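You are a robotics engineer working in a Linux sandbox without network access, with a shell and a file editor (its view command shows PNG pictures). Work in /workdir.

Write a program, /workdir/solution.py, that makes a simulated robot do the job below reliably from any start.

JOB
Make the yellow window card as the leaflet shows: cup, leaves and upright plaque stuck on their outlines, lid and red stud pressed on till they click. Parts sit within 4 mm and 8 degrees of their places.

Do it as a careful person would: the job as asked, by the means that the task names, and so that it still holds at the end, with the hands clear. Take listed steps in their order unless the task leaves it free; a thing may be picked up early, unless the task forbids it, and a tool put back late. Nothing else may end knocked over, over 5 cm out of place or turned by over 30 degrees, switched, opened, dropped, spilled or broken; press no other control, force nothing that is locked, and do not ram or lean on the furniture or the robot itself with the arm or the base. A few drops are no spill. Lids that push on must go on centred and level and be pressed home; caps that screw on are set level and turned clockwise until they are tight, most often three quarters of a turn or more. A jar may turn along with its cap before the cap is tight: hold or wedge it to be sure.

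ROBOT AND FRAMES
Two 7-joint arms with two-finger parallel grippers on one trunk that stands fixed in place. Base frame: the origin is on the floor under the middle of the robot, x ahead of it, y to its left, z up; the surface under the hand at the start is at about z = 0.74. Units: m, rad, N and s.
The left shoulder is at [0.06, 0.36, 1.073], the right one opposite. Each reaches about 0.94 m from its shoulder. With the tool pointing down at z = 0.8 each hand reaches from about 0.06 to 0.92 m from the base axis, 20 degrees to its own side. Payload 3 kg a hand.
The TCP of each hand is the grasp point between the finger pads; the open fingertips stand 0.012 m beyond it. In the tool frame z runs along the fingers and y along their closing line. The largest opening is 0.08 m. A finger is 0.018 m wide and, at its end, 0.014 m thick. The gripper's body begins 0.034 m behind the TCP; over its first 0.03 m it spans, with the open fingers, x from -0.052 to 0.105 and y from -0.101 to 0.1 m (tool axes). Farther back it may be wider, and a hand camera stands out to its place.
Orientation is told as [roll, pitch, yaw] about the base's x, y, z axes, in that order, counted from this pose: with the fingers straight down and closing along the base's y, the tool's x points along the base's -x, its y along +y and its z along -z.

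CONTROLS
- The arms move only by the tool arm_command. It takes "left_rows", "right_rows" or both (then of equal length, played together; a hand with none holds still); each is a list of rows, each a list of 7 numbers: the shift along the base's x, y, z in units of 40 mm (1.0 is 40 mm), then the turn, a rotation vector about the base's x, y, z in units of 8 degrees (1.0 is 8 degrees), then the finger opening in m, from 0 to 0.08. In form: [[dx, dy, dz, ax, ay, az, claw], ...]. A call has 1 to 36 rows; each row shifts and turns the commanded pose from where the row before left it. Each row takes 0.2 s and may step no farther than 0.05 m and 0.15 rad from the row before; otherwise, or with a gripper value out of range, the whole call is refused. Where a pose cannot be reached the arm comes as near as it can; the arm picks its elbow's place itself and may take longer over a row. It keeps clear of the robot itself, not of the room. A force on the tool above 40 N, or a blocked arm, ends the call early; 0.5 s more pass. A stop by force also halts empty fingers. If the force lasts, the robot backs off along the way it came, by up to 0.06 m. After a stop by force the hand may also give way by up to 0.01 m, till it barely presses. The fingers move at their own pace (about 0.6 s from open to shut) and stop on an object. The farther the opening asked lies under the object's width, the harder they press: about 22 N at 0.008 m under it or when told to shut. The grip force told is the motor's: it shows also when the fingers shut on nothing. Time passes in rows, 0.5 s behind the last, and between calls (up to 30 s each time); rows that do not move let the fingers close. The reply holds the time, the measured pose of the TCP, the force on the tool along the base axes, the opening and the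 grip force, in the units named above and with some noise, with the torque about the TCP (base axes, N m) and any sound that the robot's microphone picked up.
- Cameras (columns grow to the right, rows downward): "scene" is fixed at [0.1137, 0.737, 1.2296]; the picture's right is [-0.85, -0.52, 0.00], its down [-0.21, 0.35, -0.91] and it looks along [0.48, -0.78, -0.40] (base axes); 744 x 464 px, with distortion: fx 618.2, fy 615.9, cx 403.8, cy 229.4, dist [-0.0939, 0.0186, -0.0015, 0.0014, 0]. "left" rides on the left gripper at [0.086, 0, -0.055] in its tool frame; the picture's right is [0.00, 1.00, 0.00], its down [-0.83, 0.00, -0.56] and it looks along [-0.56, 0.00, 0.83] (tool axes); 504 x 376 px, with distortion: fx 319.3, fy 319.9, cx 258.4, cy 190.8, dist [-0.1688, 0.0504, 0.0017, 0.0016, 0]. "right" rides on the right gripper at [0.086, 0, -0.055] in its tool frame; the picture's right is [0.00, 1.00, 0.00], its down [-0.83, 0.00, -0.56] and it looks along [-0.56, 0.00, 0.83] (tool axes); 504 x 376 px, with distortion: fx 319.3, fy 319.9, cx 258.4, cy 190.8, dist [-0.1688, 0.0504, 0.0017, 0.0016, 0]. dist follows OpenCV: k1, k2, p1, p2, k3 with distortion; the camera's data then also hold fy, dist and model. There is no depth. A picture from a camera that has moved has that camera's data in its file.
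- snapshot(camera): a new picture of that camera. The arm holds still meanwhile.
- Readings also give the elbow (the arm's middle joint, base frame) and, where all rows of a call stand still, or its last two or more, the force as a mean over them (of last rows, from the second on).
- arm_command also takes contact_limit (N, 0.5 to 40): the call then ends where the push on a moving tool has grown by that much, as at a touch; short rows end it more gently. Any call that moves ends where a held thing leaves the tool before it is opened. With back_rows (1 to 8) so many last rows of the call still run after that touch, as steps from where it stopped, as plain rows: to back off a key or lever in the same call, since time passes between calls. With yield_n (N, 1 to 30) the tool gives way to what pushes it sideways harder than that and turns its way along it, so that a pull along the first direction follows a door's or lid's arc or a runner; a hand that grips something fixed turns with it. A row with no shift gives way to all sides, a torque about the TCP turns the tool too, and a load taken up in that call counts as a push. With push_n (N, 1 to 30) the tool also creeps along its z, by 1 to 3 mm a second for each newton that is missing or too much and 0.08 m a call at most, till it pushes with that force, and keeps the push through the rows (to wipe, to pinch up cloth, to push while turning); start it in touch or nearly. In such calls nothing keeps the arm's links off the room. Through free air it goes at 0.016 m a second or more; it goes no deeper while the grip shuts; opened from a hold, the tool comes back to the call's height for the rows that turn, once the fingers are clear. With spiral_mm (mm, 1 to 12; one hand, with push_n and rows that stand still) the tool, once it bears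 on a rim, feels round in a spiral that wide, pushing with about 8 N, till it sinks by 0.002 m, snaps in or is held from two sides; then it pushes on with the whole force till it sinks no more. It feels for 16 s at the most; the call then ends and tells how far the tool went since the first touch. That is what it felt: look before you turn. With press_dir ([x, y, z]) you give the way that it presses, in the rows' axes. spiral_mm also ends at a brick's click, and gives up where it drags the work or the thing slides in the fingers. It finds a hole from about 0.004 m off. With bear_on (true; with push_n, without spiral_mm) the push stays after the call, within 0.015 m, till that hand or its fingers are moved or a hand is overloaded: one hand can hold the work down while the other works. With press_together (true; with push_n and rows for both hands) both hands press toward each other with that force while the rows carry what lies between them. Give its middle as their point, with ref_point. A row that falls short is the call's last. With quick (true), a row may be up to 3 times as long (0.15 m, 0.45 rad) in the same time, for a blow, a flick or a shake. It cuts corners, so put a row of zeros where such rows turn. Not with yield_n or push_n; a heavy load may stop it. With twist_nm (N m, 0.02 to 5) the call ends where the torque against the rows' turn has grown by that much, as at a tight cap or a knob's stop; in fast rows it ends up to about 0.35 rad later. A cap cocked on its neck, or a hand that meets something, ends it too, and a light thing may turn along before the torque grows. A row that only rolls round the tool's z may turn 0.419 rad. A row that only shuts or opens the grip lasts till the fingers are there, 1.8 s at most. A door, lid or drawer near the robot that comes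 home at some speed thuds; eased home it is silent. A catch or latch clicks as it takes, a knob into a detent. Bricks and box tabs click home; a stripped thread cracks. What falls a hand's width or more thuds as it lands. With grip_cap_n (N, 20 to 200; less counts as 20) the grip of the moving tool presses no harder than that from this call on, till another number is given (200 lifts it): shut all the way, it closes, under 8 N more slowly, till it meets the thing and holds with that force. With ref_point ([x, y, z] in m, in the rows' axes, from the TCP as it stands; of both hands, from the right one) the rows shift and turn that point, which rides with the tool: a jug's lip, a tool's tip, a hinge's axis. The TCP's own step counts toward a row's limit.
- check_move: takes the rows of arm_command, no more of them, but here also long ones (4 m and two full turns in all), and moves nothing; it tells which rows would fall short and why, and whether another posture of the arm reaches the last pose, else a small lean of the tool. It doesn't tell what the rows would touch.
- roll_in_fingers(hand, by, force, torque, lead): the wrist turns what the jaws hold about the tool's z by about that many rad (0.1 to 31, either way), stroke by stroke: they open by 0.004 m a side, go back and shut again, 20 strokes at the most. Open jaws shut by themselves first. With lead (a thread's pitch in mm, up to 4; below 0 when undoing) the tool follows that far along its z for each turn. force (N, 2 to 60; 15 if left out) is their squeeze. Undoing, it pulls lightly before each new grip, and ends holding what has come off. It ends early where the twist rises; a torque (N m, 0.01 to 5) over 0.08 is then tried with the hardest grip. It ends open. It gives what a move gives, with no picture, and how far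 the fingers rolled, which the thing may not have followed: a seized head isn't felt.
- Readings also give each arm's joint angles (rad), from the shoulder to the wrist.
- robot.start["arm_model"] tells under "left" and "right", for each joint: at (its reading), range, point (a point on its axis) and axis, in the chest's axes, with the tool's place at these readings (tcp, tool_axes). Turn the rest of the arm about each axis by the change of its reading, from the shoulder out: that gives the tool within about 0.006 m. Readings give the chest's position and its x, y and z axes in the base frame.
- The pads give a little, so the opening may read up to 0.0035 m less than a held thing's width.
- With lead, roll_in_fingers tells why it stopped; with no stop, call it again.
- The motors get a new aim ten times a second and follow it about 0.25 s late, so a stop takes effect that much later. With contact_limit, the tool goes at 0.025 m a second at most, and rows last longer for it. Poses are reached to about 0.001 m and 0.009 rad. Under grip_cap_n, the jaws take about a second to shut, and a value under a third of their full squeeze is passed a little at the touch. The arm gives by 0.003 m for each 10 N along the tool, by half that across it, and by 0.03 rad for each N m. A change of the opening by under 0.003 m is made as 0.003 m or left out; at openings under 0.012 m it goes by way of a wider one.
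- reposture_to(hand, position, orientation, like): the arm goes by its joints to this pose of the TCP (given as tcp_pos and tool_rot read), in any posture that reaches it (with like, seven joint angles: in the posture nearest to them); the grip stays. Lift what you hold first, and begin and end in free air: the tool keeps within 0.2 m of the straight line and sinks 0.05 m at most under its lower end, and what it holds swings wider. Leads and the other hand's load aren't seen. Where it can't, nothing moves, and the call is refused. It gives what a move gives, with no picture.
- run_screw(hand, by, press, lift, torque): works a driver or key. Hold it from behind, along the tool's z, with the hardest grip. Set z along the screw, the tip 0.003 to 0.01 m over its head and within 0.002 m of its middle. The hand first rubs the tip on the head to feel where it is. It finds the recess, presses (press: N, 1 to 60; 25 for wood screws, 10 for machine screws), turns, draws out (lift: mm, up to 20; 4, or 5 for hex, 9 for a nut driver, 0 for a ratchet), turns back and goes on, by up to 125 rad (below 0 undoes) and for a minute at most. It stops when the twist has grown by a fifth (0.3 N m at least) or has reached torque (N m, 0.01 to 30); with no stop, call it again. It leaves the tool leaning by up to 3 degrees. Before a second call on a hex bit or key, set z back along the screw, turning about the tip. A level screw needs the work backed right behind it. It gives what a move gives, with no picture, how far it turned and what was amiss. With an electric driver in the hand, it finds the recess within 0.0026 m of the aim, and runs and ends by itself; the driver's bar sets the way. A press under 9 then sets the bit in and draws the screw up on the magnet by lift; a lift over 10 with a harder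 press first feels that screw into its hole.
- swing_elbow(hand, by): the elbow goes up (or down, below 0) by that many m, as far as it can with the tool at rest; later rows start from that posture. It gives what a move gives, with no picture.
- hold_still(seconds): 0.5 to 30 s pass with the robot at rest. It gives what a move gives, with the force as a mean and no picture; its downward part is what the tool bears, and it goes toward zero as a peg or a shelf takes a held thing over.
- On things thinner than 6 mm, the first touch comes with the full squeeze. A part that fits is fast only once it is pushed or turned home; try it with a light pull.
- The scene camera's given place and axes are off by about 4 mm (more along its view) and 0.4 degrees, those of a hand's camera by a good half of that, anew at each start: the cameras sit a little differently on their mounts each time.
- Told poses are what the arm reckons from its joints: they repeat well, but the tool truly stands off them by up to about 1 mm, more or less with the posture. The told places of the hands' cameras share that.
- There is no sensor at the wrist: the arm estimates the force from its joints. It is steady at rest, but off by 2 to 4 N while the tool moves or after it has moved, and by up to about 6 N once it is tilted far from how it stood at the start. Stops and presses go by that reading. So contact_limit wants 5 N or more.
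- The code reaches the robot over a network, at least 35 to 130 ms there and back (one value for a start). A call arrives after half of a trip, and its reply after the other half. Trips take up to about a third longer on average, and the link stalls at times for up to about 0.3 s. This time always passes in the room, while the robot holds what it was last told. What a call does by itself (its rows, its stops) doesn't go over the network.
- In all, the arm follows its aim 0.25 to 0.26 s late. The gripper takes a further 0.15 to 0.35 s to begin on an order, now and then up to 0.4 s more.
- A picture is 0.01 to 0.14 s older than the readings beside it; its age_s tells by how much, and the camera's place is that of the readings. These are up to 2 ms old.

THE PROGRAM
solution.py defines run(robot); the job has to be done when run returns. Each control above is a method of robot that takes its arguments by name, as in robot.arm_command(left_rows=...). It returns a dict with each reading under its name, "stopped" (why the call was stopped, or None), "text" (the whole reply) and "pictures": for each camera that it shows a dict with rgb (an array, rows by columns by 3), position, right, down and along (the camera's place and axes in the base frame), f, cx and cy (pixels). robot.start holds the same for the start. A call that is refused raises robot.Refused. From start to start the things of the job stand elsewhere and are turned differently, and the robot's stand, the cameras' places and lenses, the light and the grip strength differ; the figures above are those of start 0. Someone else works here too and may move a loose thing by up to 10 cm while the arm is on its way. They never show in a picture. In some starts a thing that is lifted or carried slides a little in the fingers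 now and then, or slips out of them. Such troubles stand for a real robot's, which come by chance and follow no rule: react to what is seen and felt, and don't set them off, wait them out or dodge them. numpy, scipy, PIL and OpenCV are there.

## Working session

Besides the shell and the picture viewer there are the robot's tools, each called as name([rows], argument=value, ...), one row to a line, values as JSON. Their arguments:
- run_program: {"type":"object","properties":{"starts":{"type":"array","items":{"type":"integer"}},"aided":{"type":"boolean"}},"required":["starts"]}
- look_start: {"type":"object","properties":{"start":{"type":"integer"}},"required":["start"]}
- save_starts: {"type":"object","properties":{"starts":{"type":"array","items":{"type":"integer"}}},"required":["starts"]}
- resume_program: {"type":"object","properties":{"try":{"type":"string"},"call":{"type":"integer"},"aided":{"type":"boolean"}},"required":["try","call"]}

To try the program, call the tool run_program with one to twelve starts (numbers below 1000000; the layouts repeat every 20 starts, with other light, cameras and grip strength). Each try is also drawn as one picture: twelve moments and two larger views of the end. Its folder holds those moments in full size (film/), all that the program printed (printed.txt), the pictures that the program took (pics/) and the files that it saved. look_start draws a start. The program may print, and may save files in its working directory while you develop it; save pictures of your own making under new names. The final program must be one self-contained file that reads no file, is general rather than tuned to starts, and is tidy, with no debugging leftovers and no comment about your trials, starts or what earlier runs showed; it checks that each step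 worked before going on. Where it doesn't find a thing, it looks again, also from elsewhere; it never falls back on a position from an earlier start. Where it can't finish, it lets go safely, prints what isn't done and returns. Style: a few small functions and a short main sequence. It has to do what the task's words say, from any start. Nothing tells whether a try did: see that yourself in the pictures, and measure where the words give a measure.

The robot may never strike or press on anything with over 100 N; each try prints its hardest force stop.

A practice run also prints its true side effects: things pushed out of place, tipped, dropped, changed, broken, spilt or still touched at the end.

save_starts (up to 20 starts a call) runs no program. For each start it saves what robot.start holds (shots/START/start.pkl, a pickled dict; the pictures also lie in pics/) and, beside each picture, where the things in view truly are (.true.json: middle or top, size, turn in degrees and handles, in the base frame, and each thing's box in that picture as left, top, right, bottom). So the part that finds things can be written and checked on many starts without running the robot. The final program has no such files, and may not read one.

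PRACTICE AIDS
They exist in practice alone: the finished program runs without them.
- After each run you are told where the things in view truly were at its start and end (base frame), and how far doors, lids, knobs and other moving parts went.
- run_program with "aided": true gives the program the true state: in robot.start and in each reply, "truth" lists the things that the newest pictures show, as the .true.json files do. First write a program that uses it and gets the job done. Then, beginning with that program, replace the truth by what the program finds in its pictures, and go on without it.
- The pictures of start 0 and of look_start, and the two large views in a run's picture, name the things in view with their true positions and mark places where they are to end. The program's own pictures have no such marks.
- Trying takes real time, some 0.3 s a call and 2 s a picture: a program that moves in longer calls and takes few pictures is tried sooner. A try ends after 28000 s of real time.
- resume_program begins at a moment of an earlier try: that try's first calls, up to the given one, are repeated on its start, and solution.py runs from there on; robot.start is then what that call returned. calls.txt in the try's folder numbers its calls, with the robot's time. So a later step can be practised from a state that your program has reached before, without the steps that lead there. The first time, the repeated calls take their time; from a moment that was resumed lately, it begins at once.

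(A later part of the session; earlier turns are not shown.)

```bash
cd /workdir; wc -l dev/p1.py dev/p2.py dev/p3.py; cat dev/p1.py
```

```text
  346 dev/p1.py
  423 dev/p2.py
  226 dev/p3.py
  995 total
"""Makes the yellow window card: cup, beads, lid, fold, stud, leaves and plaque.

Poses are 4 x 4 matrices in metres. A thing's origin is the middle of its foot and it is
gripped along its y. A hand's origin is its TCP, with x away from its camera and z up the
fingers. The card's origin lies under the middle of its back panel, with x away from the
hinge and y toward the window.
"""
from collections import namedtuple
from contextlib import suppress
from itertools import product

import cv2
import numpy as np
from scipy.spatial.transform import Rotation

TABLE, BOARD = 0.740, 0.750
HOVER, CARRY, CLOSE = 0.075, 0.04, 0.03
TRIES = 6


class Unfinished(Exception):
    """A step cannot be done."""


# ---------------------------------------------------------------- poses

def pose(x=0.0, y=0.0, z=0.0, yaw=0.0, lean=0.0, roll=0.0):
    """Angles in degrees; a positive lean points the fingers away from the camera."""
    out = np.eye(4)
    out[:3, :3] = Rotation.from_euler('xyz', [roll, -lean, yaw], degrees=True).as_matrix()
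    out[:3, 3] = x, y, z
    return out


def angles(of):
    roll, pitch, yaw = Rotation.from_matrix(of[:3, :3]).as_euler('xyz', degrees=True)
    return np.array([yaw, -pitch, roll])


def wrap(angle, middle=0.0, period=360.0):
    return (angle - middle + period / 2) % period - period / 2 + middle


def carry(by, points):
    return points @ by[:3, :3].T + by[:3, 3]


def within(frame, thing):
    return np.linalg.inv(frame) @ thing


def raised(thing, height):
    return pose(z=height) @ thing


def gap(a, b):
    return np.linalg.norm(a[:2, 3] - b[:2, 3])


def nearest(things, to, limit=np.inf):
    return min((t for t in things if gap(t, to) < limit), key=lambda t: gap(t, to), default=None)


# ---------------------------------------------------------------- what the parts look like

def edges(corners, wall=0.0, step=3.0):
    """Short edges along (x, y, z) corners in mm, the inside to their left, over a wall."""
    corners = np.array(corners, float)
    points = [np.linspace(a, b, int(np.linalg.norm(b - a) / step) + 1, endpoint=False)
              for a, b in zip(corners, corners[1:])]
    points = np.vstack(points + [corners[-1]])
    points = np.c_[points, np.full(len(points), wall)] / 1000
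    return np.stack([points[:-1], points[1:]], 1)


def circle(radius, z, wall=0.0, count=40):
    turn = np.linspace(0, 2 * np.pi, count + 1)
    return edges(np.c_[radius * np.cos(turn), radius * np.sin(turn), z + 0 * turn], wall, np.inf)


def oblong(x, y, z, wall=0.0):
    return edges([(x, y, z), (-x, y, z), (-x, -y, z), (x, -y, z), (x, y, z)], wall)


def leaf_outline():
    side = [(13.7 * t, 6.5 * (1 - t * t), 5.4) for t in np.linspace(1, -1, 17)]
    return edges(side + [(-x, -y, z) for x, y, z in side[1:]])


def open_card_outline():
    back = edges([(-50, -75, 1.3), (50, -75, 1.3), (50, 75, 1.3), (-50, 75, 1.3)], 1.3, 4)
    cover = np.vstack([edges([(0, 75, 0), (-100, 75, 0), (-100, -75, 0), (0, -75, 0)], 1.3, 12),
                       circle(33, 0, count=24)[:, ::-1] + [-0.05, 0.03, 0, 0]])
    cover[..., :3] = carry(pose(-0.05, 0, 0.0013, lean=-12), cover[..., :3])
    return np.vstack([back, cover])


def pads_outline():
    pad = edges([(9, 40.2, -0.3), (9, 40.3, 6.2), (9, 48.5, 6.4), (-9, 48.2, 6.8),
                 (-9, 49.5, 6.6), (-9, 49.3, -8.6), (-9, 38.5, -8.4)], step=2)
    return np.vstack([pad, pad[:, ::-1] * [1, -1, 1, 1]])


# Hue, its spread, and the least and most saturation.
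COLOURS = {'pink': (-30, 22, 0.25, 1), 'gold': (37, 13, 0.42, 1), 'red': (-3, 13, 0.42, 1),
           'green': (135, 45, 0.15, 1), 'yellow': (66, 20, 0.25, 0.75), 'wood': (35, 14, 0.21, 0.45),
           'white': (0, 180, 0, 0.22), 'any': (0, 180, 0, 1)}

# Across the outline the tone falls by the contrast at least; period is the turn that looks alike.
Look = namedtuple('Look', 'outline colour tone contrast share radius height period')
LOOKS = {
    'card': Look(open_card_outline(), 'yellow', 'yellow', 0.06, 0.4, 0.09, 0.008, 360),
    'shut card': Look(np.vstack([oblong(50, 75, 2.6, 2.6), circle(33, 2.6)[:, ::-1] + [0, 0.03, 0, 0]]),
                      'yellow', 'yellow', 0.06, 0.4, 0.09, 0.003, 360),
    'cup': Look(np.vstack([circle(23.7, 16.5, 16.5), circle(20.9, 16.5)[:, ::-1]]),
                'white', 'white', 0.025, 0.6, 0.024, 0.016, 0),
    'lid': Look(circle(25, 9.8), 'pink', 'green', 0.025, 0.65, 0.028, 0.010, 0),
    'bead': Look(circle(7.75, 8.2, 6.2), 'gold', 'warm', 0.05, 0.35, 0.008, 0.008, 0),
    'stud': Look(circle(8.1, 8.3, 7.8), 'red', 'warm', 0.05, 0.35, 0.009, 0.008, 0),
    'leaf': Look(leaf_outline(), 'green', 'green', 0.07, 0.5, 0.014, 0.013, 180),
    'plaque': Look(oblong(8, 27.9, 5), 'white', 'white', 0.03, 0.6, 0.029, 0.013, 180),
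}
PADS = Look(pads_outline(), 'any', 'dark', 0.06, 0.5, 0, 0, 0)


# ---------------------------------------------------------------- seeing

class View:
    """A hand camera's picture, its place corrected by the camera's mounting error."""

    def __init__(self, picture, mount=np.eye(4)):
        told = pose(*picture['position'])
        told[:3, :3] = np.array([picture['right'], picture['down'], picture['along']]).T
        self.picture, self.pose = picture, told @ mount
        self.eye = self.pose[:3, 3]
        rgb = cv2.GaussianBlur(picture['rgb'].astype(np.float32), (0, 0), 0.6) + 2
        r, g, b = cv2.split(rgb / cv2.GaussianBlur(rgb.sum(2), (0, 0), 12)[..., None])
        self.tone = {'warm': r - b, 'green': g - r, 'yellow': 2 * g - r - b,
                     'white': np.minimum(np.minimum(r, g), b), 'dark': -rgb.max(2) / 255}
        hue, sat, _ = cv2.split(cv2.cvtColor(rgb / 255, cv2.COLOR_RGB2HSV))
        self.colour = {name: np.float32((abs(wrap(hue - mid)) <= spread) & (low <= sat) & (sat <= high))
                       for name, (mid, spread, low, high) in COLOURS.items()}
        rows, columns = np.indices(hue.shape)
        self.colour['white'][(rows > 0.72 * len(hue)) & (abs(columns - picture['cx']) > 0.33 * picture['f'])] = 0

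    def pixels(self, points):
        lens = self.picture
        seen = (points - self.eye) @ self.pose[:3, :3]
        x, y = np.moveaxis(np.clip(seen[..., :2] / np.maximum(seen[..., 2:], 1e-3), -2, 2), -1, 0)
        k1, k2, p1, p2, k3 = lens['dist']
        rr = x * x + y * y
        gain = 1 + rr * (k1 + rr * (k2 + rr * k3))
        x, y = x * gain + 2 * p1 * x * y + p2 * (rr + 2 * x * x), y * gain + 2 * p2 * x * y + p1 * (rr + 2 * y * y)
        return np.stack([lens['cx'] + lens['f'] * x, lens['cy'] + lens['fy'] * y], -1)

    def shows(self, thing):
        """Whether the thing's place lies well inside the picture, clear of the fingers."""
        column, row = self.pixels(thing[:3, 3]) / self.picture['rgb'].shape[1::-1]
        return 0.1 < column < 0.9 and 0.12 < row < 0.64


def sample(image, pixels):
    return cv2.remap(image, np.float32(pixels), None, cv2.INTER_LINEAR, borderValue=np.nan)


def plane(x, y, z, cell):
    """A level grid of points over the ranges x and y."""
    xs, ys = np.mgrid[x[0]:x[1]:cell, y[0]:y[1]:cell]
    return np.dstack([xs, ys, z + 0 * xs])


def edges_near(view, look, thing, reach):
    """The outline's points, the picture's edges within reach (pixels) of them and their normals."""
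    ends, wall = look.outline[..., :3].copy(), look.outline[:, 0, 3]
    eye = within(thing, view.pose)[:3, 3]
    ends[..., 2] -= (wall * (np.cross(eye - ends[:, 0], ends[:, 1] - ends[:, 0])[:, 2] > 0))[:, None]
    drawn = view.pixels(carry(thing, ends))
    normal = (drawn[:, 1] - drawn[:, 0])[:, ::-1] * [-1, 1]
    normal /= np.linalg.norm(normal, axis=1, keepdims=True) + 1e-9
    steps = np.arange(-reach, reach + 0.01, 0.125)
    across = drawn.mean(1)[:, None] + steps[:, None] * normal[:, None]
    side = 1.25 * normal[:, None]
    tone = view.tone[look.tone]
    fall = np.nan_to_num(sample(tone, across - side) - sample(tone, across + side)) / look.contrast
    fall *= sample(cv2.dilate(view.colour[look.colour], np.ones((7, 7))), across) > 0.5
    best = (np.minimum(fall, 3) + 0.1 * fall - 0.5 * abs(steps) / reach).argmax(1)
    fall *= abs(steps - steps[best, None]) < 2
    peak = np.maximum(fall - 0.8 * fall.max(1, keepdims=True), 0) + 1e-9
    found = drawn.mean(1) + (peak @ steps / peak.sum(1))[:, None] * normal
    return ends.mean(1), found, normal, fall.max(1) > 1


def fit(views, look, guess, spread, reach=0.005):
    """Lays the outline on the pictures' edges. Gives the pose and the least share of edges that agree.

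    spread is how far the guess may be off: mm along its x, y, z, then yaw, lean, roll in degrees.
    """
    def moved(by):
        return guess @ pose(*by[:3] / 1000, *by[3:])

    def miss(by):
        drawn = [view.pixels(carry(moved(by), part)) for view, part in zip(views, points)]
        return ((drawn - found) * normal).sum(2).ravel()

    change, prior = np.zeros(6), np.array(spread, float) ** -2
    reach *= views[-1].picture['f'] / np.linalg.norm(guess[:3, 3] - views[-1].eye)
    for span in np.maximum([reach, reach * 0.7, reach * 0.4, reach * 0.2, 0], 3):
        points, found, normal, strong = map(np.array, zip(*(edges_near(v, look, moved(change), span) for v in views)))
        slope = np.array([miss(change + small) - miss(change) for small in 0.01 * np.eye(6)]) * 100
        for slack in span / np.array([1, 2, 3, 5]):
            error = miss(change)
            weighted = slope * strong.ravel() / (1 + (error / slack) ** 2) ** 2 / (2 * slack) ** 2
            change -= np.linalg.solve(weighted @ slope.T + np.diag(prior), weighted @ error + prior * change)
    return moved(change), (strong & (abs(miss(change)) < 1.3).reshape(strong.shape)).mean(1).min()


def guesses(view, look, board):
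    """Rough poses, on or beside the board, where the picture falls off in tone along the outline."""
    cell = 0.007 if look.period == 360 else 0.002
    grid = plane(board[0] + [-0.1, 0.1], board[1] + [-0.12, 0.12], BOARD + look.height, cell)
    pixels = view.pixels(grid)
    tone = sample(view.tone[look.tone], pixels)
    own, pink, wood = (np.nan_to_num(sample(view.colour[c], pixels)) for c in (look.colour, 'pink', 'wood'))
    ground = cv2.GaussianBlur(pink + wood, (0, 0), (0.007 + look.radius) / cell) > 0.55
    ground |= over(board, grid, 0.01)
    core = 2 * round(0.35 * look.radius / cell) + 1
    cells = np.flatnonzero(ground & ((cv2.blur(own, (core, core)) > 0.45) | (look.colour == 'pink')))
    ends = look.outline[..., :3]
    outward = np.cross(ends[:, 1] - ends[:, 0], [0, 0, 1])
    outward *= cell / np.linalg.norm(outward, axis=1, keepdims=True)
    yaws = np.arange(0, max(look.period, 1), 5 if look.period == 360 else 10)
    scores = np.zeros((len(yaws), len(cells)))
    for score, yaw in zip(scores, yaws):
        inner, outer = (np.rint(carry(pose(yaw=yaw), ends.mean(1) + way * outward) / cell).astype(int)
                        @ [grid.shape[1], 1, 0] for way in (-1, 1))
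        fall = tone.take(cells[:, None] + inner, mode='clip') - tone.take(cells[:, None] + outer, mode='clip')
        score += np.fmin(np.fmax(fall / look.contrast / 1.5, 0), 1).mean(1)
    places, best = grid.reshape(-1, 3)[cells, :2], scores.max(0, initial=0)
    for _ in range(6):
        if best.max(initial=0) < 0.45:
            break
        at = best.argmax()
        yield pose(*places[at], BOARD + 0.008 * (look.period == 180), yaws[scores[:, at].argmax()])
        best[np.linalg.norm(places - places[at], axis=1) < 1.4 * look.radius] = 0


def at_level(view, thing, level):
    """The pose slid along the line of sight to a height."""
    ray = thing[:3, 3] - view.eye
    return pose(*ray * (level - thing[2, 3]) / ray[2]) @ thing


def settle(view, kind, thing, level):
    """The thing measured anew, knowing the level at which it rests, and how well it is seen."""
    look = LOOKS[kind]
    return fit([view], look, at_level(view, thing, level), (5, 5, 0.5, 10 if look.period else 0.1, 0.5, 0.5))


def pinpoint(views, kind, thing):
    """The thing's pose, height and tilt included, if pictures from two heights agree on it."""
    look, tilt = LOOKS[kind], 0.1 if kind in ('bead', 'stud') else 6
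    fits = [fit(views, look, at_level(views[0], thing, thing[2, 3] + rise), (5, 5, 8, look.period / 18 + 0.1, tilt, tilt))
            for rise in (0, -0.01, 0.01)]
    return next(iter(distinct(fits, look)), None)


def over(board, points, margin=0.0):
    return (abs(points[..., :2] - board.mean(1)) < np.ptp(board, axis=1) / 2 + margin).all(-1)


def measure(view, kind, guess, board):
    """The pose of a resting thing near the guess, and how well it is seen."""
    look = LOOKS[kind]
    if look.period == 360:
        return fit([view], look, guess, (10, 10, 1, 5, 0.5, 0.5), 0.012)
    if kind in ('cup', 'lid'):
        tilts = [pose(), pose(lean=15), pose(lean=-15), pose(roll=15), pose(roll=-15)]
        fits = [fit([view], look, guess @ tilt, (8, 8, 6, 0.1, 8, 8)) for tilt in tilts]
        return max(fits, key=lambda f: f[1] + 3 * f[0][2, 2])
    thing, share = fit([view], look, guess, (8, 8, 6, 10 if look.period else 0.1, 0.1, 0.1))
    if kind == 'plaque':
        thing = max(thing, thing @ pose(yaw=180), key=lambda t: lettering(view, t))
        share *= lettering(view, thing) > 0.4
    if look.period:
        return thing, share
    on_board, on_table = (settle(view, kind, thing, level) for level in (BOARD, TABLE))
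    likely = 0.15 * over(board, on_board[0][:3, 3]) - 0.15 * (not over(board, on_table[0][:3, 3], 0.004))
    return on_board if on_board[1] + likely >= on_table[1] else on_table


def distinct(fits, look):
    """The well seen things among the fits, each one once, the best seen first."""
    things = []
    for thing, share in sorted(fits, key=lambda f: -f[1]):
        resting = TABLE - 0.01 < thing[2, 3] < BOARD + 0.025
        if share > look.share and resting and nearest(things, thing, max(look.radius, 0.012)) is None:
            things.append(thing)
    return things


def find(views, kind, board, known=()):
    """The things of this kind that the pictures show, at known places or others."""
    return distinct([measure(view, kind, guess, board) for view in views
                     for guess in (*guesses(view, LOOKS[kind], board), *filter(view.shows, known))], LOOKS[kind])


def beads_on(view, floor):
    """Where gold discs show in the cup, in the frame of its floor."""
    grid = plane((-0.024, 0.0241), (-0.024, 0.0241), 0.006, 0.001)
    gold = np.float32(sample(view.tone['warm'], view.pixels(carry(floor, grid))) > 0.08)
    gold *= np.linalg.norm(grid[..., :2], axis=2) < 0.023
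    disc, beads = np.float32(cv2.getStructuringElement(cv2.MORPH_ELLIPSE, (17, 17))), []
    while (cover := cv2.filter2D(gold, -1, disc / disc.sum(), borderType=cv2.BORDER_CONSTANT)).max() > 0.5:
        middle = grid.reshape(-1, 3)[cover.argmax()]
        beads.append(pose(*middle[:2]))
        gold *= np.linalg.norm(grid - middle, axis=2) > 0.009
    return beads


def find_board(views):
    """The x and y ranges of the pink board."""
    grid = plane((0.25, 1.05), (-0.65, 0.65), BOARD, 0.002)
    pink = np.any([sample(view.colour['pink'], view.pixels(grid)) > 0.5 for view in views], 0)
    pink = cv2.morphologyEx(np.uint8(pink), cv2.MORPH_OPEN, np.ones((15, 15)))
    if pink.sum() < 10000:
        raise Unfinished('the board is not in sight')
    return np.percentile(grid[pink > 0, :2], [0.3, 99.7], axis=0).T


def lettering(view, plaque):
    """How well the plaque reads FOR YOU with the top of the letters toward its x."""
    letters = cv2.putText(np.zeros((60, 300), np.uint8), 'FOR YOU', (5, 50), cv2.FONT_HERSHEY_SIMPLEX, 1.8, 255, 7)
    x, y, width, height = cv2.boundingRect(letters)
    letters = np.pad(cv2.resize(np.float32(letters[y:y + height, x:x + width]), (170, 26)), 8)
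    grid = plane((-0.0051, 0.0053), (-0.0231, 0.0233), 0.005, 0.00025)[::-1, ::-1]
    ink = -np.nan_to_num(sample(view.tone['white'], view.pixels(carry(plaque, grid))))
    return cv2.matchTemplate(ink, cv2.GaussianBlur(letters, (0, 0), 2), cv2.TM_CCOEFF_NORMED).max()


def mounting_error(picture, hand):
    """The camera's true pose in its told one, from where the open hand's pads show."""
    view = View(picture)
    fits = [fit([view], PADS, hand @ pose(*shift), (3, 3, 3, 0.25, 0.25, 0.25))
            for shift in product((0, -0.005, 0.005), repeat=3)]
    pads, share = max(fits, key=lambda f: f[1])
    return within(view.pose, hand @ within(pads, view.pose)) if share > PADS.share else np.eye(4)
```

```bash
cd /workdir; cat dev/p2.py
```

```text
# ---------------------------------------------------------------- one hand

class Hand:
    """An arm with its gripper and camera, and the thing that it holds."""

    def __init__(self, robot, side):
        self.robot, self.side = robot, side
        self.sign = 1 if side == 'left' else -1
        self.shoulder = np.array([0.06, 0.36 * self.sign, 1.073])
        self.home = pose(0.38, 0.35 * self.sign, 1.0)
        self.opening, self.bumps = 0.08, []
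        self.kind = self.grip = self.held = None
        self.busy = self.clicked = False
        self.read(robot.start)
        self.mount = mounting_error(robot.start['pictures'][side], self.pose)

    def read(self, reply):
        roll, pitch, yaw = np.degrees(reply[self.side + '_tool_rot'])
        self.pose = pose(*reply[self.side + '_tcp_pos'], yaw, -pitch, roll)
        self.width, self.stopped = reply[self.side + '_width'], bool(reply.get('stopped'))
        self.clicked |= 'snap' in str(reply.get('heard'))

    def look(self):
        return View(self.robot.snapshot(camera=self.side)['pictures'][self.side], self.mount)

    def attitude(self, of):
        """Yaw, lean and roll, with the yaw counted within the wrist's range."""
        yaw, lean, roll = angles(of)
        return np.array([wrap(yaw, -65 * self.sign), lean, roll])

    def strain(self, goal):
        """How far the pose lies beyond comfortable reach or on the other hand's side, in mm and degrees."""
        arm = goal[:3, 3] + 0.207 * goal[:3, 2] - self.shoulder
        wrist = 1000 * np.hypot(arm @ goal[:3, 2], np.linalg.norm(arm @ goal[:3, :2]) - 0.088)
        twist = self.attitude(goal)[0] - np.degrees(np.arctan2(arm[1], arm[0])) + 45 * self.sign
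        across = -1000 * self.sign * goal[1, 3]
        return np.maximum([wrist - 708, (wrist - 690) / 10, abs(twist) - 150, across - 170, across / 200], 0).sum()

    def send(self, rows, **options):
        """Plays the rows; tells whether they were stopped."""
        for first in range(0, len(rows), 36):
            part = [[*map(float, row), self.opening] for row in rows[first:first + 36]]
            self.read(self.robot.arm_command(**{self.side + '_rows': part}, **options))
            if self.stopped:
                return True
        return False

    def move(self, *path, step=0.035, **options):
        """Goes through the poses, step metres a row; tells whether it was stopped."""
        rows, start = [], self.pose
        for goal in path:
            shift, a, b = goal[:3, 3] - start[:3, 3], self.attitude(start), self.attitude(goal)
            count = int(max(np.linalg.norm(shift) / step, np.linalg.norm(b - a) / 7.5)) + 1
            turns = [pose(0, 0, 0, *between)[:3, :3] for between in np.linspace(a, b, count + 1)]
            rows += [[*shift / count / 0.04, *Rotation.from_matrix(new @ old.T).as_rotvec(degrees=True) / 8]
                     for old, new in zip(turns, turns[1:])]
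            start = goal
        return self.send(rows + [np.zeros(6)], **options)

    def touch(self, goal, force=6):
        """Eases toward the pose till it meets something; tells whether it did."""
        return self.move(goal, step=0.0025, contact_limit=force)

    def press(self, force, **options):
        self.send(np.zeros((8, 6)), push_n=force, press_dir=[0, 0, -1], **options)

    def set_fingers(self, opening):
        self.opening = opening
        self.send(np.zeros((2, 6)), grip_cap_n=20 if self.kind == 'cup' else 200)

    def holds(self):
        if self.kind and abs(self.width - self.grip.width) > 0.004:
            self.kind = None
        return self.kind is not None

    def lift(self, height):
        self.move(raised(self.pose, height), step=0.015)

    def take(self, kind, thing, grip, peel=False):
        """Comes down on the thing, grips, peels it off if glued and lifts; tells whether it holds it."""
        goal = thing @ grip.pose
        self.move(raised(goal, 0.02), step=0.01)
        if self.move(goal, step=0.005, contact_limit=8):
            if self.pose[2, 3] > goal[2, 3] + 0.0035:
                self.bumps += [self.pose @ pose(0, side * (grip.opening / 2 + 0.007), -0.012) for side in (-1, 1)]
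                self.lift(0.03)
                return False
            self.lift(0.001)
        self.kind, self.grip, self.held = kind, grip, np.linalg.inv(grip.pose)
        self.set_fingers(0)
        if self.holds():
            tilted = [raised(self.pose, 0.008) @ pose(roll=12)] if peel else []
            self.move(*tilted, raised(self.pose, 0.035), step=0.015)
        if not self.holds():
            self.release()
        return self.holds()

    def set_down(self, goal):
        """Comes down on the pose till the held thing or the fingers touch; tells whether they did."""
        self.move(raised(goal, 0.009), step=0.005)
        return self.touch(raised(goal, -0.009))

    def release(self):
        """Takes the load off and opens by stages, so that the pads do not drag the thing."""
        self.lift(0.001)
        self.kind = None
        for opening in np.minimum(self.width + np.array([0.0035, 0.012]), 0.08):
            self.set_fingers(float(opening))
        self.lift(0.04)


# ---------------------------------------------------------------- where things go and how they are gripped

RING, POST = pose(0, 0.030, 0.0013), pose(0.038, -0.020, 0.003)
LEAVES = pose(-0.016, -0.027, 0.0026, yaw=-35), pose(0.013, -0.032, 0.0026, yaw=35)
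PLAQUE = pose(0, -0.060, 0.0026, yaw=90)
CUP_FLOOR, LID_SEAT = 0.003, 0.009
LID = raised(RING, LID_SEAT)
TOPS = {'cup': 0.0165, 'lid': 0.010, 'leaf': 0.005, 'plaque': 0.005}

# The width between the pads, the opening on the way down, the fingertips' height over the foot,
# and the hand's pose in the frame of the thing.
Grip = namedtuple('Grip', 'width opening tips pose spare', defaults=(pose(), False))
GRIPS = {'cup': Grip(0.0475, 0.066, 0.003), 'lid': Grip(0.0545, 0.072, 0.002),
         'bead': Grip(0.015, 0.032, 0.004), 'stud': Grip(0.016, 0.032, 0.002),
         'leaf': Grip(0.012, 0.028, 0.0), 'plaque': Grip(0.055, 0.07, 0.0005)}
# A spare grip serves only to move a thing that is hemmed in to a free spot.
SPARE = {'leaf': [Grip(0.012, 0.02, 0.0, pose(x), True) for x in (0, -0.007, 0.007)]
         + [Grip(0.025, 0.036, 0.0, pose(0, y, yaw=90), True) for y in (0, -0.005, 0.005)],
         'plaque': [Grip(0.015, 0.026, 0.0005, pose(0, y, yaw=90), True) for y in (0, -0.02, 0.02)]}
AROUND = tuple(range(-180, 180, 10))
LEANS = 0, 8, 15, -8, -15, -22, -30


def gripping(grip, yaw, lean):
    """The grip turned and leaned so that the thing lies near the fingertips' low corner."""
    back = np.clip(0.00025 * lean, -0.005, 0.005)
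    rise = (0.009 - abs(back)) * abs(np.sin(np.radians(lean)))
    return grip._replace(pose=grip.pose @ pose(0, 0, grip.tips + rise, yaw, lean) @ pose(back, 0, 0.012))


def alike(kind):
    """The turns that leave a thing as it is."""
    return {'leaf': (0, 180), 'plaque': (0,)}.get(kind, AROUND)


def hand_points(grip):
    """The outermost points of the open hand."""
    tips = [(x, y, -0.012) for x in (-0.009, 0, 0.009)
            for y in np.linspace(grip.width / 2 + 0.003, grip.opening / 2 + 0.014, 6)]
    half = np.array(tips + [(0, grip.opening / 2 + 0.03, 0.015), (0.02, 0.1, 0.034), (-0.02, 0.1, 0.034),
                            (0.052, 0.018, 0.036), (-0.101, 0.012, 0.043)])
    return np.vstack([half, half * [1, -1, 1]])


# ---------------------------------------------------------------- the bench

class Bench:
    """Both hands and what they have seen."""

    def __init__(self, robot):
        self.left, self.right = self.hands = Hand(robot, 'left'), Hand(robot, 'right')
        self.things = {kind: [] for kind in GRIPS}
        self.board = self.card = self.rails = None
        self.card_kind, self.cup = 'card', RING

    # -- knowing where things are

    def survey(self, round_=0):
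        """Looks over the whole board with the free hands, from other places in each round."""
        views = []
        for hand in (hand for hand in self.hands if not hand.busy):
            side = (0.21, 0.12, 0.3)[round_] * hand.sign
            hand.opening = hand.opening if hand.kind else 0.08
            for x, lean in ((0.70, -10), (0.55, -28)):
                self.travel(hand, pose(x + 0.03 * round_, side, 1.04 - 0.03 * round_, lean=lean))
                views.append(hand.look())
        if self.board is None:
            self.board = find_board(views)
        self.note(views, GRIPS)
        self.card = next(iter(find(views, self.card_kind, self.board)), self.card)
        if self.rails is None:
            self.rails = [(kind, raised(t, -TOPS[kind])) for kind in SPARE for t in self.things[kind]
                          if t[2, 3] > BOARD + 0.004]

    def note(self, views, kinds):
        """Replaces what was known of these kinds by what the pictures show."""
        for kind in kinds:
            seen = find(views, kind, self.board, self.things[kind])
            unseen = [t for t in self.things[kind]
                      if nearest(seen, t, 0.015) is None and not any(view.shows(t) for view in views)]
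            self.things[kind] = seen + unseen

    def forget(self, place, kinds):
        for kind in kinds:
            self.things[kind] = [t for t in self.things[kind] if gap(t, place) > 0.005]

    def loose(self, kind, place):
        """The things of this kind that are not in the cup or on another outline than the place."""
        taken, reach = ([RING], 0.028) if kind == 'bead' else ([p for p in LEAVES if p is not place], 0.007)
        return [thing for thing in self.things[kind]
                if kind not in ('bead', 'leaf') or nearest(taken, within(self.card, thing), reach) is None]

    def locate(self, kind, place=None):
        """A loose thing of this kind; looks for it and for the card where they are not known."""
        for round_ in range(4):
            if self.card is not None and self.loose(kind, place):
                return self.loose(kind, place)[0]
            if round_ < 3:
                self.survey(round_)
        raise Unfinished(f'no {kind} is in sight' if self.card is not None else 'the card is not in sight')

    def track_card(self, view):
        """Brings the card's pose up to date; tells whether it lies about where it did."""
        card, share = measure(view, self.card_kind, self.card, self.board)
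        if share > 0.15 and gap(card, self.card) < 0.01:
            self.card = card
            return True
        return False

    def find_card(self, hand):
        """Finds the card from above its last place, or else anywhere on the board."""
        for round_ in range(4):
            x, y = self.card[:2, 3]
            self.travel(hand, pose(min(x, 0.72), y, BOARD + 0.2, lean=-8))
            for card in find([hand.look()], self.card_kind, self.board)[:1]:
                self.card = card
                return
            if round_ < 3:
                self.survey(round_)
        raise Unfinished('the card is not in sight')

    # -- keeping clear

    def standing(self):
        """Kinds and poses of all that stands on the board; a rail counts as what first lay on it."""
        return self.rails + [(kind, thing) for kind, things in self.things.items() for thing in things]

    def free_spot(self, near, ys):
        """The bare spot of the board within the range of y that is closest to a place."""
        others = [thing for _, thing in self.standing()]
        others += [self.card @ pose(u, v) for u in np.arange(-0.15, 0.06, 0.05) for v in (-0.075, 0, 0.075)
                   if u > -0.06 or self.card_kind == 'card']
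        spots = [pose(x, y, BOARD) for x in np.arange(self.board[0, 0] + 0.03, 0.72, 0.02) for y in np.arange(*ys, 0.02)]
        return min(spots, key=lambda spot: gap(spot, near) + 5 * max(0.07 - gap(spot, nearest(others, spot)), 0))

    def relief(self, but):
        """A function that gives the height of what stands under points, leaving out one place."""
        grid = plane((0.2, 1.1), (-0.7, 0.7), 0, 0.002)
        x, far = grid[..., 0], self.board[0, 1]
        height = np.where(over(self.board, grid), BOARD, TABLE)
        u, v, _ = np.moveaxis(carry(np.linalg.inv(self.card), grid), -1, 0)
        if self.card_kind == 'card':
            height = np.where((abs(u + 0.1) < 0.05) & (abs(v) < 0.075), BOARD - 0.22 * (u + 0.05), height)
        height = np.float32(np.maximum(height, TABLE + 1.7 * (x - max(far + 0.015, but[0, 3] + 0.02))))
        shapes = [carry(thing, LOOKS[kind].outline[:, 0, :3]) for kind, thing in self.standing()
                  if gap(thing, but) > 0.007]
        shapes += [carry(bump, circle(6, 0)[:, 0, :3]) for hand in self.hands for bump in hand.bumps]
        for shape in sorted(shapes, key=lambda shape: shape[0, 2]):
            cells = np.rint((shape - grid[0, 0])[:, 1::-1] / 0.002).astype(np.int32)
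            cv2.fillConvexPoly(height, cv2.convexHull(cells), shape[0, 2])
        layers = np.dstack([cv2.dilate(height, cv2.getStructuringElement(cv2.MORPH_ELLIPSE, (n, n))) for n in (3, 5, 9)])
        return lambda points: layers[tuple(np.clip(np.rint((points[:, :2] - grid[0, 0, :2]) / 0.002).astype(int),
                                                   0, np.array(height.shape) - 1).T)]

    def cost(self, hand, grip, goal, relief):
        """How awkward a hand pose is: out of reach, in the way of things, or turned far."""
        points = carry(goal, hand_points(grip))
        crowding = np.maximum(relief(points) - points[:, 2:], 0).max(0) @ [4000, 1500, 500]
        yaw, lean, roll = hand.attitude(goal)
        return 5 * hand.strain(goal) + crowding + 0.02 * abs(yaw) + 0.25 * (abs(lean) + abs(roll))

    def plan_grasp(self, hand, kind, thing, place, leans, rigid=False):
        """The cost of the grip that serves best both at the thing and at its place, and that grip."""
        here, there = self.relief(thing), self.relief(place)
        options = []
        for way, lean in product([GRIPS[kind], *SPARE.get(kind, ())], leans):
            grips = [gripping(way, yaw, lean) for yaw in ((0, 180) if kind in SPARE else AROUND)]
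            taking = np.array([self.cost(hand, way, thing @ grip.pose, here) for grip in grips])
            if not way.spare:
                placing = np.array([self.cost(hand, way, place @ grip.pose, there) for grip in grips])
            turning = [0.01 * np.abs(hand.attitude(thing @ g.pose) - hand.attitude(hand.pose)).sum() for g in grips]
            free = len(alike(kind)) > 1 and not rigid
            options += zip(taking + turning + (placing.min() if free else placing) + 25 * way.spare, grips)
        return min(options, key=lambda option: option[0])

    def travel(self, hand, goal):
        """Moves high over the board and turns well short of the leaflet; the other hand makes way."""
        other = self.right if hand is self.left else self.left
        if gap(other.pose, other.home) > 0.01 and goal is not hand.home and not other.busy:
            self.travel(other, other.home)
        path = [raised(p, max(BOARD + CARRY + 0.015 - p[2, 3], 0)) for p in (hand.pose, goal)]
        if np.abs(hand.attitude(goal) - hand.attitude(hand.pose)).max() > 20:
            limit = min(self.board[0, 1] - 0.07, 0.75) if self.board is not None else 0.75
            path[1:1] = [pose(x=min(limit - p[0, 3], 0)) @ p for p in path]
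        for _ in range(3):
            if not hand.move(*path, goal) and np.linalg.norm((hand.pose - goal)[:3, 3]) < 0.004:
                return
            if hand.stopped:
                hand.lift(0.02)
            path = []
        raise Unfinished(f'the {hand.side} hand cannot get where it has to go')

    # -- taking and setting down

    def pick(self, kind, place, hands=None, leans=LEANS):
        """Takes up a loose thing of this kind, for a place on the card; gives the hand that holds it."""
        for _ in range(2 * TRIES):
            thing = self.locate(kind, place)
            goal = self.card @ place
            plans = {h: self.plan_grasp(h, kind, thing, goal, leans) for h in hands or self.hands}
            hand = min(plans, key=lambda h: plans[h][0])
            hand.opening = plans[hand][1].opening
            self.travel(hand, raised(thing @ plans[hand][1].pose, HOVER))
            self.note([hand.look()], GRIPS)
            thing = nearest(self.loose(kind, place), thing, 0.02)
            if thing is not None and self.grasp(hand, kind, thing, self.plan_grasp(hand, kind, thing, goal, leans)[1]):
                self.left.bumps, self.right.bumps = [], []
                if not hand.grip.spare:
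                    return hand
                self.set_aside(hand, self.free_spot(thing, np.clip(thing[1, 3] + [-0.12, 0.12], -0.3, 0.3)))
        raise Unfinished(f'the {kind} cannot be picked up')

    def grasp(self, hand, kind, thing, grip):
        """Takes a last look from close by, grips and lifts; tells whether the hand holds the thing."""
        hand.opening = grip.opening
        self.travel(hand, raised(thing @ grip.pose, CLOSE))
        self.note([hand.look()], [kind])
        close = nearest(self.things[kind], thing, 0.006)
        if close is None or close is thing:
            self.forget(thing, [kind])
            return False
        if kind == 'leaf':
            close = max(close, close @ pose(yaw=180), key=lambda t: t[:3, 0] @ thing[:3, 0])
        glued = kind in TOPS and (abs(within(self.card, close)[:2, 3]) < (0.05, 0.075)).all()
        if not hand.take(kind, close, grip, peel=glued):
            return False
        if glued and not self.track_card(hand.look()):
            hand.set_down(close @ grip.pose)
            hand.release()
            self.find_card(hand)
            return False
        if not LOOKS[kind].period:
            hand.held = hand.held @ pose(yaw=angles(grip.pose)[0])
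        self.forget(close, GRIPS)
        return True

    def set_aside(self, hand, spot):
        kind, goal = hand.kind, spot @ self.plan_placing(hand, spot, AROUND) @ np.linalg.inv(hand.held)
        self.travel(hand, raised(goal, CLOSE))
        hand.set_down(goal)
        hand.release()
        hand.lift(0.035)
        self.note([hand.look()], [kind])

    def check_hold(self, hand, view):
        """Measures how the thing sits in the fingers; tells whether it is still there."""
        if not hand.holds():
            return False
        look, held = LOOKS[hand.kind], hand.pose @ hand.held
        spread = (2, 1, 1.5, 4 if look.period else 0.1, 4, 1)
        fits = [fit([view], look, raised(held, -slid), spread, 0.004) for slid in (0, 0.003, 0.006)]
        thing, share = max(fits, key=lambda f: f[1] + 0.25 * (f is fits[0]))
        if share > 0.3:
            hand.held = within(hand.pose, thing)
        return True

    def plan_placing(self, hand, place, turns=None):
        """The turn of the place that is handiest for the held thing."""
        relief, grip = self.relief(place), np.linalg.inv(hand.held)
        return min((pose(yaw=yaw) for yaw in turns or alike(hand.kind)),
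                   key=lambda turn: self.cost(hand, hand.grip, place @ turn @ grip, relief))

    def bring(self, hand, place, turns=None, aim=None):
        """Lines the held thing up over a place on the card; gives the hand's pose for setting it there.

        aim, given the picture from high above, may shift the place. Gives None if the thing is lost.
        """
        for _ in range(TRIES):
            turn = self.plan_placing(hand, self.card @ place, turns)
            for height in (HOVER if aim else CARRY, 0.015):
                self.travel(hand, raised(self.card @ place @ turn @ np.linalg.inv(hand.held), height))
                view = hand.look()
                if not self.check_hold(hand, view):
                    return None
                if not self.track_card(view):
                    self.find_card(hand)
                    break
                if aim and height == HOVER:
                    place = aim(view)
            else:
                return self.card @ place @ turn @ np.linalg.inv(hand.held)
        raise Unfinished('the card cannot be made out from close by')

    def inspect(self, hand, kind, place):
        """Looks down on the card from over the hand; gives the things near the place, in its frame."""
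        hand.lift(BOARD + 0.1 - hand.pose[2, 3])
        view = hand.look()
        if not self.track_card(view):
            self.find_card(hand)
            view = hand.look()
        self.note([view], [kind])
        place = self.card @ place
        if kind == 'bead':
            return beads_on(view, place)
        near = [thing for thing in self.things[kind] if gap(thing, place) < 0.02] or [place]
        fits = [settle(view, kind, thing, place[2, 3]) for thing in near]
        return [within(place, thing) for thing in distinct(fits, LOOKS[kind])]

    def press_on(self, hand, kind, place, force=10):
        """Presses on a thing's top with the fingertips: shut, or as wide as the cup's rim."""
        yaw, lean, roll = angles(hand.pose)
        top = raised(self.card @ place, TOPS[kind])
        top = pose(*top[:3, 3], yaw, lean, roll) @ pose(np.clip(0.001 * lean, -0.009, 0.009), 0, 0.012)
        hand.opening = 0.036 if kind == 'cup' else 0.0
        self.travel(hand, raised(top, 0.015))
        felt = hand.set_down(top)
        if felt:
            hand.press(force)
        hand.lift(0.04)
        return felt
```

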